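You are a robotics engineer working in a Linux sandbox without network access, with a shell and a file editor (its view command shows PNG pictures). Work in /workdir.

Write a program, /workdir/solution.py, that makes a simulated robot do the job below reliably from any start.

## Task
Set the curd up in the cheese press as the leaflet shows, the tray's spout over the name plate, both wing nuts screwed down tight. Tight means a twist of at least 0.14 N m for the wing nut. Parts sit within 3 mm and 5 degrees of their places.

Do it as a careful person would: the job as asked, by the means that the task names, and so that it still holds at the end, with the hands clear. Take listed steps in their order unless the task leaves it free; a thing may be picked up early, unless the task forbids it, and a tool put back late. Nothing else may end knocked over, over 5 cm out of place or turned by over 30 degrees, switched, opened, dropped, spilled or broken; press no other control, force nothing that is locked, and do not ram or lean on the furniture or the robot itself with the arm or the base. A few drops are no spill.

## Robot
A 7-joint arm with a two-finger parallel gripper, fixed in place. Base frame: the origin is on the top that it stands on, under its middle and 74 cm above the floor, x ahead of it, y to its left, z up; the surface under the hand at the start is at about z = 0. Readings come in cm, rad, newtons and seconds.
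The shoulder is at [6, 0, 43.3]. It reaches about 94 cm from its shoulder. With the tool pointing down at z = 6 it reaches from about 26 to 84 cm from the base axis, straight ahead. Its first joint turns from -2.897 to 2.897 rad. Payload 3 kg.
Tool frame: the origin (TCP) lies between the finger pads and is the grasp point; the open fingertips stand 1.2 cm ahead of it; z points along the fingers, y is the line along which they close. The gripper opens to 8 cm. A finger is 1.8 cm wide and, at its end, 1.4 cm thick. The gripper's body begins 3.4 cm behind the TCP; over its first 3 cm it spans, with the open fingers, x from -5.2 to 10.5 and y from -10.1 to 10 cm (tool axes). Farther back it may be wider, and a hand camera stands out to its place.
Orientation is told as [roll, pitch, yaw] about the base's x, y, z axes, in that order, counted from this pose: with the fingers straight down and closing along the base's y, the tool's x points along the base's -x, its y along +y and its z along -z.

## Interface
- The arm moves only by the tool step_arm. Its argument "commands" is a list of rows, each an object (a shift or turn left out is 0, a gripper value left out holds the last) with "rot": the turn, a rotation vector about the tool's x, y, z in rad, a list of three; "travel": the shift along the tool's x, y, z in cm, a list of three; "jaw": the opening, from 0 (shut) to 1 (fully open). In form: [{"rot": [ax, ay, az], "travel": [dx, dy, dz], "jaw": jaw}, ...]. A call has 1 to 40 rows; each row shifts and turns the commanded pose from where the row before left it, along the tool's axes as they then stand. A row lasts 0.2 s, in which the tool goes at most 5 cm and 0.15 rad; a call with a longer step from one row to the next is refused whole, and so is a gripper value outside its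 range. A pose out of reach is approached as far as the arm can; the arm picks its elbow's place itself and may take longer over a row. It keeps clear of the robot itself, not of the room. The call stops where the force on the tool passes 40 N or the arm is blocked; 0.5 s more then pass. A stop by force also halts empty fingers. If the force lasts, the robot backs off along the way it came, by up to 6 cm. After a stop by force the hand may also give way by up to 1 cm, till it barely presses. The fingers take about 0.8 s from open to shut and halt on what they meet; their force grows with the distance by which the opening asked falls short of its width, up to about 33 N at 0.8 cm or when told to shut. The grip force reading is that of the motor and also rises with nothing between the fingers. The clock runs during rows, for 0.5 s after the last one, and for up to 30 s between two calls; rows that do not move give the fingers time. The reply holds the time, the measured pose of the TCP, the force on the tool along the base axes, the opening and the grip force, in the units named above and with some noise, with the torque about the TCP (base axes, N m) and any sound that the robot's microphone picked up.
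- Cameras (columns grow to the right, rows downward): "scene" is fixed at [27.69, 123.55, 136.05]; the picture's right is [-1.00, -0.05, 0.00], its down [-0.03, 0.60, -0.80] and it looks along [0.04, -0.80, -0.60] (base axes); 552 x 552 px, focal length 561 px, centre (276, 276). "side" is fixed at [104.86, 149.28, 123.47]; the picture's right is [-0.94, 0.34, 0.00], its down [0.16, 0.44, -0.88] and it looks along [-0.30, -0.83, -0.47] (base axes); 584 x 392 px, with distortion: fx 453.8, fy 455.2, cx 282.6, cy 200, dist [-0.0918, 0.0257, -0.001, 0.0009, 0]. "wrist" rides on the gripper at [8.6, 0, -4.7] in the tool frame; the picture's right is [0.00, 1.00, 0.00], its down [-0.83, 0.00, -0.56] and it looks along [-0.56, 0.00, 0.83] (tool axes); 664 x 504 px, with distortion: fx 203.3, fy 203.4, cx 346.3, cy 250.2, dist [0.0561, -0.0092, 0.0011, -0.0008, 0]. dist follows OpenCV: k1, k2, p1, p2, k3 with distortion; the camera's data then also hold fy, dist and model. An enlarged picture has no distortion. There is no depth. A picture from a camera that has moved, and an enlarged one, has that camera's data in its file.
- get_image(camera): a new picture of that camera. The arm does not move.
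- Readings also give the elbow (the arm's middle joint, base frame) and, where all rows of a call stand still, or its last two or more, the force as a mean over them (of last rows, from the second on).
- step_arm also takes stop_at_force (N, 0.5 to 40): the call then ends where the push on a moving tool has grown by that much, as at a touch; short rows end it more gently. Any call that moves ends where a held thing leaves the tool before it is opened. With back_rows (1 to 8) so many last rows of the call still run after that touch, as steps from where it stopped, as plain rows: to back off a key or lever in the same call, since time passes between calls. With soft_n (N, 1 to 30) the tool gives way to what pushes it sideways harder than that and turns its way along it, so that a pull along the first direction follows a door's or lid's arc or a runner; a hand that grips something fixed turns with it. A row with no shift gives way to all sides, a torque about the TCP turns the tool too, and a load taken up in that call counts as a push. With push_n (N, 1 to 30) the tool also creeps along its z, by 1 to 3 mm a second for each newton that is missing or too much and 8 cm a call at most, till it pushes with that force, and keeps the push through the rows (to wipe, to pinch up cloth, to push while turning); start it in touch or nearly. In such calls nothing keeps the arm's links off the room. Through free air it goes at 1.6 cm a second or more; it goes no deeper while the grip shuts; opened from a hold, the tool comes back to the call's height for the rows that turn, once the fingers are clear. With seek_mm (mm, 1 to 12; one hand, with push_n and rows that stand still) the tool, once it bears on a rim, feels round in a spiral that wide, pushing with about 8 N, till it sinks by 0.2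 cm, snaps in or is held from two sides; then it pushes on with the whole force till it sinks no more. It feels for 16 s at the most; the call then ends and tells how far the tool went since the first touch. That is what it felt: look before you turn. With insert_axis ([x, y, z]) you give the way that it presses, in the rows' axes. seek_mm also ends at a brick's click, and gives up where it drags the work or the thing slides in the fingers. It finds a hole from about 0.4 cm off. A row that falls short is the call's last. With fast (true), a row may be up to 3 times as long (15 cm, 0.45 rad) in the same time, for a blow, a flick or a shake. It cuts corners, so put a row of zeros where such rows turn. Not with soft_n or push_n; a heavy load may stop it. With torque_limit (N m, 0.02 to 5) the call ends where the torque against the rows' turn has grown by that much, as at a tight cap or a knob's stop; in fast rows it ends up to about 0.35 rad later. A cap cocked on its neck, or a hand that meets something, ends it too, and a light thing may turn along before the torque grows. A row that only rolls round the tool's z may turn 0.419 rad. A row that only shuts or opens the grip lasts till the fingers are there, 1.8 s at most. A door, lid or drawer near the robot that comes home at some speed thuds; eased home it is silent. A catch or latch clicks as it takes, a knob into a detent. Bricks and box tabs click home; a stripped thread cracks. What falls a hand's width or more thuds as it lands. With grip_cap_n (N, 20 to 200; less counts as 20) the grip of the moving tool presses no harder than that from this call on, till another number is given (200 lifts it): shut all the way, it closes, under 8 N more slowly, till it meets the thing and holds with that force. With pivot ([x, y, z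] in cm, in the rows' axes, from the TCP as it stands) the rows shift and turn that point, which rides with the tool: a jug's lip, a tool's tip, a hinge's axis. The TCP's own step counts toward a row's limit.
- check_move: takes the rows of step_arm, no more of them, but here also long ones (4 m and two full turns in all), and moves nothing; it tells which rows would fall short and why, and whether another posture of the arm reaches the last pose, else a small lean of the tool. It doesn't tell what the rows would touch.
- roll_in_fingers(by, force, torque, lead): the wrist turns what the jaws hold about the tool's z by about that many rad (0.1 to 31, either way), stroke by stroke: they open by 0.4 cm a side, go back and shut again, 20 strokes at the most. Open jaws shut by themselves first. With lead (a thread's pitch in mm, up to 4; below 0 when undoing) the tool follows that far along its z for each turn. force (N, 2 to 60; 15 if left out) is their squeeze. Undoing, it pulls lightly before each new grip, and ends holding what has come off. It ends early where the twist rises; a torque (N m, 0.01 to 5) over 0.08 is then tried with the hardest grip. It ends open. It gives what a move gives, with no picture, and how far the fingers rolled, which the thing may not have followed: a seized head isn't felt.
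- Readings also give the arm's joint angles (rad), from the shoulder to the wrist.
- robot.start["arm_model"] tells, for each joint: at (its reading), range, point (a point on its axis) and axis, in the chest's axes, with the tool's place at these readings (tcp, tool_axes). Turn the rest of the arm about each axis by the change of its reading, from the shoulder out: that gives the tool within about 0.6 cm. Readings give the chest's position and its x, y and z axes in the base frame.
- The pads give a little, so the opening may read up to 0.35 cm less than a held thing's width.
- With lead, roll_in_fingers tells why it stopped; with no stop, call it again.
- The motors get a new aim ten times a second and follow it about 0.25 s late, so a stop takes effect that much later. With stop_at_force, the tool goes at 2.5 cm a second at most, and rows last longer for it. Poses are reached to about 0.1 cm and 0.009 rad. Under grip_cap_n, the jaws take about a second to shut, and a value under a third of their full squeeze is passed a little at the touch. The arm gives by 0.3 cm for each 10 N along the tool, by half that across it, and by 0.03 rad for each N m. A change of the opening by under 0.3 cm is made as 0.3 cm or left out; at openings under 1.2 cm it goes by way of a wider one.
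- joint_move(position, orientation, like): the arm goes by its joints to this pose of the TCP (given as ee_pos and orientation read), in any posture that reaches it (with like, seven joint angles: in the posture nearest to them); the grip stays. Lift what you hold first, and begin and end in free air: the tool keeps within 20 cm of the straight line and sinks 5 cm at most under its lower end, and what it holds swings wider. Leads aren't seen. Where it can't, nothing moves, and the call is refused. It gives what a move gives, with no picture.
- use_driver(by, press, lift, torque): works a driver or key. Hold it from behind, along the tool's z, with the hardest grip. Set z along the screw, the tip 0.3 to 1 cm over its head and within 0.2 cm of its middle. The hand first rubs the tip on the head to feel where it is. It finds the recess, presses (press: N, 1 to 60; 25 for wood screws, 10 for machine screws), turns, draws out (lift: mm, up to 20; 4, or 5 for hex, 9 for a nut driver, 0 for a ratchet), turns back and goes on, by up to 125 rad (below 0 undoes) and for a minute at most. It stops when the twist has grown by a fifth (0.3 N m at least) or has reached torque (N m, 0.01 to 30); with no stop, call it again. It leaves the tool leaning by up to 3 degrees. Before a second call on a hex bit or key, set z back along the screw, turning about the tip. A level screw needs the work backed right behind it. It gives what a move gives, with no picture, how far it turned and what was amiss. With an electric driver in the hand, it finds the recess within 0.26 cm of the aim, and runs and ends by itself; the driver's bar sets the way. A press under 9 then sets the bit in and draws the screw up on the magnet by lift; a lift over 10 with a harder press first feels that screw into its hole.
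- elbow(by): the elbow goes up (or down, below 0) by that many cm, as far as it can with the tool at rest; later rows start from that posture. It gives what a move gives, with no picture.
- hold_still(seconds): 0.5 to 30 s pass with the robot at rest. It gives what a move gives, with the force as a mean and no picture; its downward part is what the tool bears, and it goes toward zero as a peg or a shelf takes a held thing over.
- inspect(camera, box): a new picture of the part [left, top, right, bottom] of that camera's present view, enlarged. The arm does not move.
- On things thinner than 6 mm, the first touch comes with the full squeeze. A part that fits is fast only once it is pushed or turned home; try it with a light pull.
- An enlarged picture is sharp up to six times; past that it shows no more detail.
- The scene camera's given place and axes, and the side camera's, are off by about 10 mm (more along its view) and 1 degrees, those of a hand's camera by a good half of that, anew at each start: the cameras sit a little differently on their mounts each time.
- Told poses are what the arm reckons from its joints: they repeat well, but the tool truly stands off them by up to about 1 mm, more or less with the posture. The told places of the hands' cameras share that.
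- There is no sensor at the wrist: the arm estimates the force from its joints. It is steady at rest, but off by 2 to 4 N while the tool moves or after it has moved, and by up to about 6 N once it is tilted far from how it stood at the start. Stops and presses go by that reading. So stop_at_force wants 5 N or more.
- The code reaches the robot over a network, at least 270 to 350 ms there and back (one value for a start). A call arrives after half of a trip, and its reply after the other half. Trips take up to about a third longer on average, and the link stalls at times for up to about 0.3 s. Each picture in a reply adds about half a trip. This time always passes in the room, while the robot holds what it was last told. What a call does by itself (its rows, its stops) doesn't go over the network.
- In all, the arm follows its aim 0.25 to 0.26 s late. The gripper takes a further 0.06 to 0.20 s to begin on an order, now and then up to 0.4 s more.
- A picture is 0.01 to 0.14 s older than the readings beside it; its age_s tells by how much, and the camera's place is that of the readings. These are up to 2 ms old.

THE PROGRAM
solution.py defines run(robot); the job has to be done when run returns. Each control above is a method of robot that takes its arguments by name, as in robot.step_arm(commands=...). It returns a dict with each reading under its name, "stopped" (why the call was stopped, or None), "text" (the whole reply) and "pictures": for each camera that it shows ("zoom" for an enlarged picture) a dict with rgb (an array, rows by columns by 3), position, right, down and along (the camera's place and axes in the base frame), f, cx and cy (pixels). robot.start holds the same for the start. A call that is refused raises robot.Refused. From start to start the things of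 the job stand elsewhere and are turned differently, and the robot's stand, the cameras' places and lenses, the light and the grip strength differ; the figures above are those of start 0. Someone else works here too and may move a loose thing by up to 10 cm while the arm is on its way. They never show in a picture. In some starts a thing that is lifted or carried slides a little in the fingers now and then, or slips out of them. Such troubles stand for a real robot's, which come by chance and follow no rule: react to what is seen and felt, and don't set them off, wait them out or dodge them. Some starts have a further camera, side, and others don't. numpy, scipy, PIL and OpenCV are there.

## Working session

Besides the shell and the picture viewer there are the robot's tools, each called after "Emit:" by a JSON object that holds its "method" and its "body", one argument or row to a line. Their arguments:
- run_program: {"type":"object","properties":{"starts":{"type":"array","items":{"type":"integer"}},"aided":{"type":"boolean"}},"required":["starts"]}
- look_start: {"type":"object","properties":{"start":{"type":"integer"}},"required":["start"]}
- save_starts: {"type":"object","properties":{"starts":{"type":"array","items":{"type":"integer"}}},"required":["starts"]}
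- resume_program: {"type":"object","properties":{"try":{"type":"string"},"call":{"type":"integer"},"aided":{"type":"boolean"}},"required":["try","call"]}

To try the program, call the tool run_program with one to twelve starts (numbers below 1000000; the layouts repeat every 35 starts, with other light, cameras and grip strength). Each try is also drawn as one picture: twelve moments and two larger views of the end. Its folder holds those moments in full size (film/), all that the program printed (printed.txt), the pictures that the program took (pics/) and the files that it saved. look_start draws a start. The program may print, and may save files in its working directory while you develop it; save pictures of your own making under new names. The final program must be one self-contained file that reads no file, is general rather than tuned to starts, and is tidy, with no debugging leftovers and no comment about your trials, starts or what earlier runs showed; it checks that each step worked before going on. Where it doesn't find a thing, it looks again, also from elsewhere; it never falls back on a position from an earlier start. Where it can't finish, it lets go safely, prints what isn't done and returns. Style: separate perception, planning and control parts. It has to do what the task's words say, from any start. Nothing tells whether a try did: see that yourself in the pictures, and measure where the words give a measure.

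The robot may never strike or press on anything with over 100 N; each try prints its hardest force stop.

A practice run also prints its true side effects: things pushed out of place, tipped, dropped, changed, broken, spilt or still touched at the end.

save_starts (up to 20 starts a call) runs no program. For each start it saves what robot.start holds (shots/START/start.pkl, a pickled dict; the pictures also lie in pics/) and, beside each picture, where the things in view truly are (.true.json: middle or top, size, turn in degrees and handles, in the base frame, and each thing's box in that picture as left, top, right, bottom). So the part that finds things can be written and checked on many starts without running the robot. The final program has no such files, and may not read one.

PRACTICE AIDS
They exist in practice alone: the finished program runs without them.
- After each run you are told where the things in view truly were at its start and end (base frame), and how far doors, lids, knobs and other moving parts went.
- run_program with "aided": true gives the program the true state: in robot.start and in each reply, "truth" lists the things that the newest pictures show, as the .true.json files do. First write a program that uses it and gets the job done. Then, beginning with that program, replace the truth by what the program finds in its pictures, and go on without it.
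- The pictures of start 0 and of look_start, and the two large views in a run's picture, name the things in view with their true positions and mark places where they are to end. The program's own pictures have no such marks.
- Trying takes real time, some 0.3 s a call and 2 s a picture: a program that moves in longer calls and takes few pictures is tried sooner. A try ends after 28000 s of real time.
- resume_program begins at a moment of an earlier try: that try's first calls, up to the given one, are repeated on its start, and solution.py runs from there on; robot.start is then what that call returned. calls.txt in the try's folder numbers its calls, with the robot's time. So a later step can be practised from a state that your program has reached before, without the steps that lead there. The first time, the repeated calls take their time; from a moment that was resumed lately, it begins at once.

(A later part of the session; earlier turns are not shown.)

View /tmp/a.png

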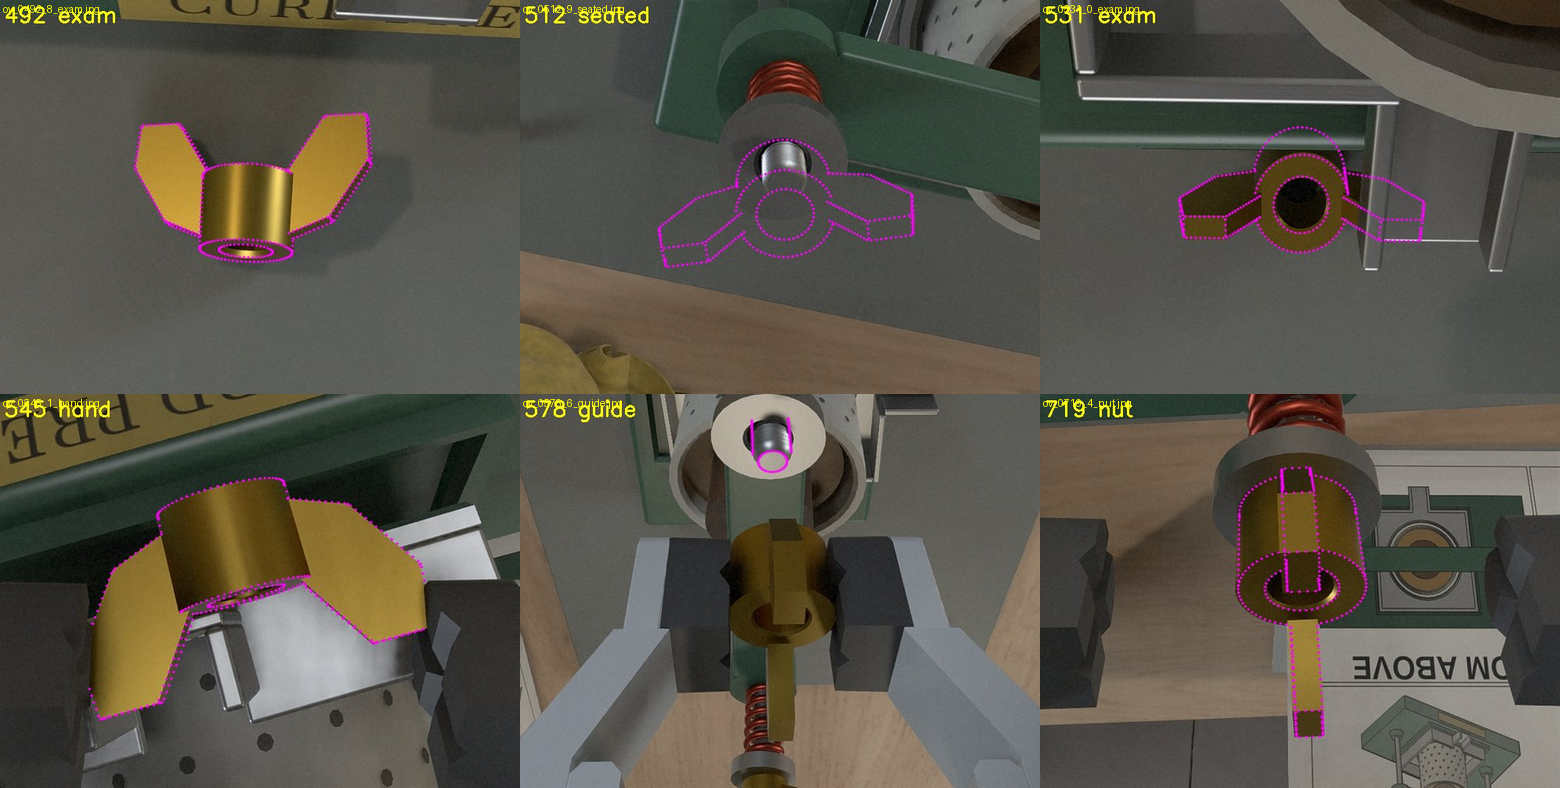

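```bash
cd /workdir; wc -l src/*; cat src/f_plan.py
```

```text
   380 src/a_geometry.py
   166 src/b_shapes.py
   202 src/b_z_kinds.py
   209 src/c_view.py
   441 src/d_search.py
   174 src/e_arm.py
   494 src/f_plan.py
   372 src/g_control.py
   313 src/h_job.py
   102 src/h_screw.py
   145 src/i_run.py
  2998 total


# ======================================================================================
# Planning: where to look from, how to take a part and where to put it
# ======================================================================================

HAND_POINTS = surface_points(hand_solids(), 1.1)
FINGER_POINTS = surface_points(finger_solids(0.0)[3:], 0.45)
LIFT, HOVER_GAP, LOWEST_FLIGHT, HIGHEST_FLIGHT = 4.5, 2.2, 6.0, 50.0
EASY = 6.0
STEEPEST = np.cos(66 * DEG)
STARTING_TURN = 112 * DEG


def finger_points(opening):
    right = FINGER_POINTS + Y * opening / 2
    return np.vstack([right, right * (1, -1, 1)])


def hand_points(opening, held):
    return np.vstack([HAND_POINTS[::2], finger_points(opening)[::3]]
                     + ([held.pose(held.shape.skin)] if held else []))


def carried(poses, points):
    """The points, given in the tool's axes, at each of the tool's poses."""
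    places, frames = np.array([p.p for p in poses]), np.array([p.R for p in poses])
    return points @ frames.transpose(0, 2, 1) + places[:, None]


def crowding(room):
    """The cost of having only so many cm of room."""
    return np.where(room > 0.1, 0.3 / np.clip(room, 0.1, 1.5) - 0.2, np.inf)


def alike(part):
    """Poses at which the part would look the same; round parts are taken by steps."""
    pose = part.pose
    if not part.kind.turns and abs(pose.axis[2]) < 0.9999:
        level = unit(np.cross(Z, pose.axis))
        pose = Pose(pose.p, np.array([np.cross(level, pose.axis), level, pose.axis]).T)
    ends = [pose] + [pose @ Pose(2 * part.shape.middle, turn(Y * np.pi))] * part.kind.reversible
    return [end @ Pose(R=R) for end in ends for R in yaws(part.kind.turns or 24)]


def pinches(part):
    """Grips that suit a part just as it lies, for when none of its own can be had."""
    points = part.pose(surface_points(part.shape.solids, 0.07 * part.shape.reach)) - part.middle
    found = []
    for heading, tilt, roll in itertools.product(range(0, 360, 15), (-25, 0, 25, 45), (-15, 0, 15)):
        R = tool_axes(heading * DEG, tilt * DEG) @ turn(X * roll * DEG)
        local = points @ R
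        for x, depth in itertools.product((-0.7, 0, 0.7), (0.4, 0.8, 1.2, 1.6)):
            q = local + (x, 0, depth)
            inset = np.minimum(0.85 - np.abs(q[:, 0]), np.minimum(q[:, 2] + 0.45, 1.15 - q[:, 2]))
            touched, firm = q[inset > 0], q[inset > 0.2]
            if len(firm) < 8:
                continue
            ends = [firm[s * firm[:, 1] > (s * firm[:, 1]).max() - 0.1].mean(0) for s in SIDES]
            width, skew = np.ptp(touched[:, 1]), angle(ends[1] - ends[0], Y)
            edgy = width - np.ptp(firm[:, 1])
            centre = (touched[:, 1].max() + touched[:, 1].min()) / 2
            passing = np.abs(q[np.abs(q[:, 0]) < 1.1, 1] - centre).max() - width / 2
            if 0.3 < width < 7.4 and skew < 0.4 and edgy < 0.3 and passing < 0.45:
                tool = Pose(part.middle - R @ (x, -centre, depth), R)
                found.append(Grip(part.pose.inv() @ tool, width,
                                  3 * skew + 3 * edgy + abs(x) + depth, False))
    return found


def tip_grips(nut):
    """Level grips across the wing tips of a lying nut, which rests on its hub and one tip."""
    along, corners = unit(nut.pose.axis * (1, 1, 0)), nut.corners
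    across = corners @ np.cross(Z, along)
    tips, found = corners[[across.argmin(), across.argmax()]], []
    for flip, tilt, gap in itertools.product((0, np.pi), range(-25, 66, 5), (0.09, 0.2)):
        R = tool_axes(np.arctan2(along[1], along[0]) + flip, tilt * DEG)
        level = corners[:, 2].min() + gap - (FINGER_POINTS @ R[2]).min()
        places = np.r_[tips.mean(0)[:2], level] + np.arange(-1, 1, 0.04)[:, None] * along
        x, _, z = np.abs((tips - places[:, None]) @ R - 0.36 * Z).T
        inset = np.minimum(np.minimum(0.89 - x, 0.83 - z), (1.48 - x - z) * 0.7).min(0)
        if inset.max() > 0.12:
            found.append(Grip(nut.pose.inv() @ Pose(places[inset.argmax()], R), np.ptp(across),
                              12 * max(0.0, 0.3 - inset.max()), False))
    return found


def turned_about(place, pose, by):
    """The pose, turned about the upright line through a place."""
    return Pose(place, turn(Z * by)) @ pose.shifted(-place)


def seat_of(step, press):
    return press.pose @ Pose([step.side * POST_X, 0, step.kind.seat])


def sits_in_place(step, part, press):
    """Whether a part, as it was seen, sits on its seat.

    One that a post or a bore guides can be at the right height nowhere else, and it may rock
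    there till the springs bear on it.
    """
    kind, seat = step.kind, seat_of(step, press)
    off, turned = part.pose.p - seat.p, heading(seat.R.T @ part.pose.R)
    low, high = (-1.0, 0.6) if kind is NUT_KIND else (-0.5, 0.5)
    aside, lean = {TRAY_KIND: (0.4, 3.5), CURD_KIND: (0.3, 4.5), MOULD_KIND: (0.4, 4.5),
                   FOLLOWER_KIND: (0.6, 4.5), BLOCK_KIND: (0.6, 6)}.get(kind, (0.7, 10))
    if kind in (TRAY_KIND, CROSSBAR_KIND) and np.cos(kind.turns * turned) < np.cos(
            kind.turns * 5 * DEG):
        return False
    return (np.linalg.norm(off[:2]) < aside and low < off[2] < high
            and angle(part.pose.axis, Z) < lean * DEG)


@dataclasses.dataclass
class Choice:
    """A pose for the tool with its cost, and the pose that the part then has."""
    cost: float = np.inf
    tool: Pose = None
    part: Pose = None
    grip: Grip = None


@dataclasses.dataclass
class Transfer:
    """A way to take a part and put it down: on its seat, or on the board to be taken anew."""
    cost: float = np.inf
    pick: Choice = None
    put: Choice = None
    to_seat: bool = False

    def __bool__(self):
        return self.pick is not None


def cheapest(choices, further_cost, limit=np.inf):
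    """The choice that costs least once further_cost is added, if any costs under limit."""
    choices, found = sorted(choices, key=lambda choice: choice.cost), Choice()
    for k in range(0, len(choices), 48):
        batch = [c for c in choices[k:k + 48] if c.cost < min(limit, found.cost - 0.15)]
        if not batch:
            break
        for choice, extra in zip(batch, further_cost([c.tool for c in batch])):
            if choice.cost + extra < min(limit, found.cost):
                found = dataclasses.replace(choice, cost=choice.cost + extra)
    return found


def summed(*costs):
    """A cost of poses that asks each later cost only for the poses still possible."""
    def total(poses):
        sums = np.zeros(len(poses))
        for cost in costs:
            possible = np.flatnonzero(np.isfinite(sums))
            if len(possible):
                sums[possible] += cost([poses[i] for i in possible])
        return sums
    return total


class Planner:
    def __init__(self, kinematics, scene):
        self.kinematics, self.scene = kinematics, scene
        self.unreached, self.dents = [], []

    def link_room(self, joints):
        """How far the forearm keeps from everything, for rows of joint angles."""
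        scene, balls = self.scene, self.kinematics.link_balls(joints)
        tall = [body for body in [scene.press, *scene.leaflets, *scene.loose]
                if body.corners[:, 2].max() > 4]
        return np.min([balls[..., 2] - scene.ground.under(balls).clip(0, 5)]
                      + [body.distance(balls) for body in tall], axis=(0, 2)) - LINK_RADIUS

    def posture_cost(self, poses):
        joints, cost = self.kinematics.solve(poses)
        for other in self.unreached:
            apart = np.abs([p.twist_from(other) for p in poses]) / (2, 2, 2, 0.2, 0.2, 0.2)
            cost[apart.max(1) < 1] = np.inf
        return cost + crowding(0.5 * (self.link_room(joints) - 0.5))

    def way_out(self, tool):
        """Straight up within the fingers' plane; along the fingers close to the robot."""
        up, back = unit(Z - tool.R[:, 1] * tool.R[2, 1]), -tool.axis
        spans = [self.kinematics.wrist_span(tool.shifted(LIFT * way)) for way in (up, back)]
        column = tool(finger_points(6.0)[::4])[:, None] + np.arange(0, 12, 3)[:, None] * Z
        overhung = self.scene.stand.distance(column).min() < 0.7
        return back if overhung or spans[0] < min(EASY_SPAN[0], spans[1]) else up

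    def hand_cost(self, bodies, held=()):
        """The cost of tool poses among some bodies, for fingers that close round what is held."""
        scene = self.scene
        for_fingers = scene.standing.with_bodies(bodies)
        for_hand = for_fingers.with_bodies([scene.stand, *held])

        def cost(opening, width):
            def fingers(poses):
                points = carried(poses, finger_points(opening))
                shut = for_fingers.gaps(carried(poses, finger_points(width)))[0]
                room = np.minimum(for_fingers.clearance(points),
                                  scene.stand.distance(points).min(1))
                return crowding(room * (shut > 0.03)) + in_cloth(points)

            def hand(poses):
                points = carried(poses, HAND_POINTS)
                room = for_hand.clearance(points)
                cramped = np.where(room < 0.24, np.inf, crowding(room - 0.35).clip(0, 7))
                return cramped + in_cloth(points)

            return summed(fingers, hand, self.posture_cost, rising)

        def rising(poses):
            """A folded arm can lift the hand only by taking it outward, for which it needs room."""
            kinematics, costs = self.kinematics, np.zeros(len(poses))
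            near = [k for k, pose in enumerate(poses) if kinematics.wrist_span(pose) < ROOMY_SPAN]
            if near:
                hovers = [poses[k].shifted(LIFT * self.way_out(poses[k])) for k in near]
                costs[near] = 0.5 * kinematics.solve(hovers)[1]
                for k, hover in zip(near, hovers):
                    if np.isfinite(costs[k]):
                        way = kinematics.lifted(hover, np.arange(0, 16, 3), np.zeros(3))
                        room = for_fingers.clearance(carried(way, HAND_POINTS)).min()
                        costs[k] += 4 * (room < 0.5)
            return costs

        def in_cloth(points):
            return (scene.cloth.under(points) - points[..., 2]).max(1).clip(0) ** 2

        return cost

    def viewpoint(self, points, distance, now, slant=0.0, earlier=(), towards=None):
        """A tool pose from which the camera sees the points, slant away from straight down.

        Its line of sight differs from the earlier ones, and is near towards if that is given.
        """
        target, choices = points.mean(0), []
        azimuth = self.kinematics.azimuth(target)
        for yaw, tilt, aside in itertools.product(range(-90, 181, 30), (-15, 0, 12, 24),
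                                                  (8, 20, 32)):
            R = tool_axes(azimuth + yaw * DEG, tilt * DEG)
            sight = R @ turn(Y * -aside * DEG) @ Z
            cost = (4 * (angle(sight, -Z) - slant) ** 2
                    + sum(4 * max(0, 0.7 - angle(sight, other)) for other in earlier)
                    + (0 if towards is None else 6 * angle(sight, towards) ** 2)
                    + 0.12 * np.linalg.norm(rotvec(R @ now.R.T)))
            for scale in (1.0, 1.25, 1.6):
                place = target - scale * distance * sight - R @ CAMERA_IN_TOOL.p
                choices.append(Choice(cost + 1.5 * (scale - 1), Pose(place, R)))
        relief = self.scene.everything()
        hand = np.vstack([HAND_POINTS[::2]] + [finger_points(opening)[::3]
                                               for opening in (1.0, 4.5, FULL_OPENING)])
        screens = [body for body in self.scene.screens + self.scene.loose
                   if np.linalg.norm(body.middle - target) > 2]

        def room(poses):
            return np.where(relief.headroom(carried(poses, hand)) > 2.5, 0, np.inf)

        def hidden(poses):
            eyes = np.repeat(carried(poses, CAMERA_IN_TOOL.p[None]), len(points), 1).reshape(-1, 3)
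            covered = [body.hides(np.tile(points, (len(poses), 1)), eyes) for body in screens]
            return 4 * np.any(covered, axis=0).reshape(len(poses), -1).mean(1)

        return cheapest(choices, summed(room, hidden, self.posture_cost)).tool

    def column(self, pose, joints, heights, room):
        """Postures that lift the hand to some heights: plumb, unless it would have little room."""
        rises = np.maximum(heights - pose.p[2], 0)

        def tried(aside):
            postures = self.kinematics.column(pose, joints, rises, aside)
            merit = min(room([joints, *postures[(rises > 0) & (rises < 20)]]), 0.7)
            return merit - 0.03 * np.linalg.norm(aside), postures

        found = tried(np.zeros(3))
        for far in (1, 2, 4, 7, 10):
            if found[0] < 0.5:
                found = max([found] + [tried(far * R[0]) for R in yaws(8)], key=lambda way: way[0])
        return found[1]

    def route(self, start, end, opening, held=None):
        """Postures by which the hand rises, crosses as low as it clears all, and sinks again.

        Each end of the way is given as (the tool's pose, the posture). None if there is no way.
        """
        scene, kinematics, points = self.scene, self.kinematics, hand_points(opening, held)
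        skyline, relief = scene.everything(), scene.standing.with_bodies(scene.loose)

        def clear(*ends):
            postures = sweep(*ends)
            passed = carried(kinematics.tools_at(postures), points).reshape(-1, 3)
            return (passed[:, 2].min() > LOWEST_FLIGHT and skyline.headroom(passed) > 1.5
                    and self.link_room(postures).min() > 1.0)

        def room(postures):
            passed = carried(kinematics.tools_at(swept(postures)), points)
            return min(relief.clearance(passed).min(), scene.stand.distance(passed).min())

        if end[0].apart_from(kinematics.tool_at(end[1])) > 0.3:
            return None
        if clear(start[1], end[1]):
            return [end[1]]
        lowest = min(start[0].p[2], end[0].p[2])
        heights = np.arange(lowest, max(lowest + 5, HIGHEST_FLIGHT), LEVEL)
        up, down = (self.column(*place, heights, room) for place in (start, end))
        top = next((k for k in range(len(heights)) if clear(up[k], down[k])), len(heights) - 1)
        sinking = [down[top], *thinned(down[top::-1], clear)]
        return [*thinned(up[:top + 1], clear), *sinking] if room(sinking) > 0 else None

    def unfolded(self, pose, opening, held=None):
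        """The pose moved outward, for a cramped arm, as far as the hand keeps clear."""
        way = straight(pose, self.kinematics.within_span(pose, ROOMY_SPAN, FULL_STRETCH))
        room = self.scene.everything().headroom(carried(way, hand_points(opening, held)))
        return [pose, *way][np.argmin(np.r_[room > 1, False])]

    def insertion(self, step, grip, cost=None, limit=np.inf):
        """The best pose in which to let a part go over its seat."""
        kind, seat = step.kind, seat_of(step, self.scene.press)
        cost = cost or self.hand_cost(self.scene.loose)
        count = kind.turns if kind in (TRAY_KIND, CROSSBAR_KIND) else 24
        choices = [Choice(1.2 * drop, pose @ grip.tool, pose, grip)
                   for drop in {0, kind.drop / 2, kind.drop} for R in yaws(count)
                   for pose in [seat @ Pose(drop * Z, R)]]
        if not step.side:
            choices = [c for c in choices if c.tool(CAMERA_IN_TOOL.p)[2] > c.part.p[2] + 1]

        def from_lookout(poses):
            lookouts = [[pose.shifted(by) for pose in poses] for by in self.lookouts(step)]
            return 0.5 * np.min([self.kinematics.solve(poses)[1] for poses in lookouts], axis=0)

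        def from_over_posts(poses):
            return self.kinematics.solve([p.shifted(POST_TOP * Z) for p in poses])[1].clip(0, 3)

        def turning_on(poses):
            spare = self.kinematics.high[6] - self.kinematics.solve(poses)[0][:, 6]
            return np.where(spare > STARTING_TURN + 0.45, 0, np.inf) + self.posture_cost(
                [turned_about(seat.p, pose, -STARTING_TURN) for pose in poses])

        further = {TRAY_KIND: [from_over_posts], NUT_KIND: [turning_on]}.get(kind, [])
        return cheapest(choices, summed(cost(grip.release, grip.width), from_lookout, *further),
                        limit)

    def lookouts(self, step):
        """Shifts from its seat by which a held part leaves its guide in sight."""
        rise = Z * (step.kind.entry - step.kind.seat + HOVER_GAP)
        asides = (-5.0, 5.0) if step.kind is CROSSBAR_KIND else (0.0,)
        return [rise + aside * self.scene.press.pose.R[:, 1] for aside in asides]

    def free_spots(self, part, relief):
        """Some places on the board with room for the part, the roomiest and handiest first."""
        grid = np.mgrid[-30:31:2.0, -16:13:2.0, BOARD_TOP:2].reshape(3, -1).T
        spots, radii = self.scene.board.pose(grid), np.arange(0.0, 13, 0.75)
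        rings = radii[:, None, None] * yaws(32)[:, 0]
        rise = relief.under(spots[:, None, None] + rings) - BOARD_TOP
        flat, free = (np.where(blocked.any(2), radii[:, None].T, 13).min(1)
                      for blocked in (np.abs(rise) > 0.2, rise > 0.2))
        radius = np.linalg.norm(spots[:, :2] - self.kinematics.shoulder[:2], axis=1)
        merit = (free + np.minimum(flat, 5) - 0.25 * np.abs(radius - 47)
                 - 0.04 * np.linalg.norm(spots - part.middle, axis=1))
        long = part.kind is CROSSBAR_KIND
        chosen = []
        for k in np.argsort(-merit):
            if (flat[k] > (2 if long else min(part.shape.reach, 6) + 0.7)
                    and all(np.linalg.norm(spots[k] - other) > 5 for other in chosen)):
                chosen.append(spots[k])
        return chosen[:12 if long else 4]

    def putting_aside(self, part, bodies):
        """A planner of where to let a part go on the board: upright, or in some attitude."""
        relief = self.scene.standing.with_bodies([self.scene.stand, *bodies])
        spots, cost = self.free_spots(part, relief), self.hand_cost(bodies)
        outline = part.shape.skin[::3] * 1.05

        def attitudes_for(grip):
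            closing, most = grip.tool.R[:, 1], part.kind.settles * DEG
            for base in (np.eye(3), swing(closing, unit(closing * (1, 1, 0)))):
                for lean in np.unique(np.linspace(-most, most, 9)):
                    R = turn(base @ closing * lean) @ base
                    if angle(R[:, 2], Z) <= most + 0.01:
                        yield 1.5 * (angle(R[:, 2], Z) / max(most, 0.1)) ** 2, R

        def plan(grip, attitude=None, limit=np.inf, turns=yaws(12), fall=0.06):
            choices = []
            for price, R in attitudes_for(grip) if attitude is None else [(0.0, attitude)]:
                if (R @ grip.tool.R)[2, 2] > -STEEPEST or price > limit:
                    continue
                height = fall - (part.shape.corners @ R[2]).min()
                poses = [Pose(spot + height * Z, yaw) @ Pose(R=R) for spot in spots
                         for yaw in self.scene.board.pose.R @ turns]
                levels = relief.under(carried(poses, outline)) if poses else []
                choices += [Choice(price + 0.1 * (k // 12), pose @ grip.tool, pose, grip)
                            for k, (pose, level) in enumerate(zip(poses, levels))
                            if level.max() < BOARD_TOP + 0.2 and level.mean() > 0.9 * BOARD_TOP]
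            return cheapest(choices, cost(grip.release, grip.width), limit)

        return plan

    def best_transfer(self, part, grips, poses, putting, limit=np.inf):
        """The transfer with the grip that serves both taking and putting best."""
        def awkwardness(R):
            dented = sum((R[:, 1] @ dent) ** 8 for dent in self.dents[-4:] * part.kind.soft)
            return 0.6 * (1 + R[2, 2]) + 5 * R[2, 1] ** 2 + 2 * dented

        options = []
        for grip in grips:
            frames = [(pose, pose.R @ grip.tool.R) for pose in poses]
            choices = [Choice(grip.cost + awkwardness(R), pose @ grip.tool, pose, grip)
                       for pose, R in frames if R[2, 2] < -STEEPEST and abs(R[2, 1]) < 0.45]
            options += [choices] * bool(choices)
        cost, found = self.hand_cost(self.scene.others(part), [part]), Transfer()
        for choices in sorted(options, key=lambda choices: min(c.cost for c in choices)):
            grip, room = choices[0].grip, min(limit, found.cost - 0.2)
            pick = cheapest(choices, cost(grip.opening, grip.width), room)
            put = putting(pick, room - pick.cost) if pick.tool else Choice()
            if put.tool:
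                found = Transfer(pick.cost + put.cost, pick, put)
        return found

    def direct(self, part, step):
        cost = self.hand_cost(self.scene.others(part))
        found = self.best_transfer(part, [g for g in part.kind.grips if g.final], alike(part),
                                   lambda pick, limit: self.insertion(step, pick.grip, cost, limit))
        return dataclasses.replace(found, to_seat=True)

    def standing_up(self, part, limit=np.inf):
        """The transfer that stands a part upright on a free spot."""
        plan = self.putting_aside(part, self.scene.others(part))

        def upright(pick, most):
            return plan(pick.grip, None, most)

        found = self.best_transfer(part, part.kind.grips, alike(part), upright, limit)
        if part.kind is NUT_KIND and abs(part.pose.axis[2]) < 0.6:
            found = self.best_transfer(part, tip_grips(part), [part.pose], upright,
                                       min(limit, found.cost)) or found
        return found

    def relocation(self, part, easy, limit=np.inf):
        """The transfer that brings a part to a free spot: upright if it can, else as it lies."""
        plan = self.putting_aside(part, self.scene.others(part))
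        found = self.standing_up(part, limit)

        def as_it_lies(pick, most):
            return plan(pick.grip, pick.part.R, most)

        if found.cost > easy:
            found = self.best_transfer(part, part.kind.grips, alike(part), as_it_lies,
                                       min(limit, found.cost) - 3.5) or found
        if not found and limit == np.inf:
            found = self.best_transfer(part, pinches(part), [part.pose], as_it_lies)
        return found

    def laying_down(self, part, grip, upright, avoided=()):
        """Where to let a held part go: upright, or else so that it is easily stood up later."""
        plan = self.putting_aside(part, [*self.scene.loose, *avoided])
        found = plan(grip) if upright else Choice()
        if found.tool:
            return found
        attitude = part.pose.R
        if part.kind is NUT_KIND and part.pose.axis[2] < -0.9:
            attitude = turn(attitude[:, 0] * 30 * DEG) @ attitude
        for put in sorted((plan(grip, attitude, turns=R[None]) for R in yaws(12)),
                          key=lambda put: put.cost):
            if put.cost < found.cost > 0.8 * EASY:
                later = self.standing_up(Part(part.kind, put.part), min(found.cost, 2 * EASY)).cost
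                if put.cost + min(later, 2 * EASY) < found.cost:
                    found = dataclasses.replace(put, cost=put.cost + min(later, 2 * EASY))
        for fall in (0.06, 0.4, 0.8):
            found = found if found.tool else plan(grip, FINGERS_DOWN @ grip.tool.R.T, fall=fall)
        return found

    def transfer(self, part, step, moves=0):
        """How to take a part: straight to its seat, or first to a spot where it lies better.

        The more moves it has had already, the more awkward a grip may be.
        """
        easy, direct = EASY * (1 + moves), self.direct(part, step)
        if direct.cost < easy:
            return direct
        return self.relocation(part, easy, direct.cost - 3) or direct

    def among(self, loose):
        """A planner for the same scene with only these parts lying about."""
        scene = copy.copy(self.scene)
        scene.loose = loose
        return Planner(self.kinematics, scene)

    def in_the_way(self, part, step):
        """The neighbours that bar the way in which a part could otherwise be taken."""
        pick = self.among([part]).transfer(part, step).pick

        def bars(other):
            cost = self.among([other]).hand_cost([other], [part])
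            return np.isinf(cost(pick.grip.opening, pick.grip.width)([pick.tool])[0])

        return [other for other in self.scene.others(part) if pick and bars(other)]
```

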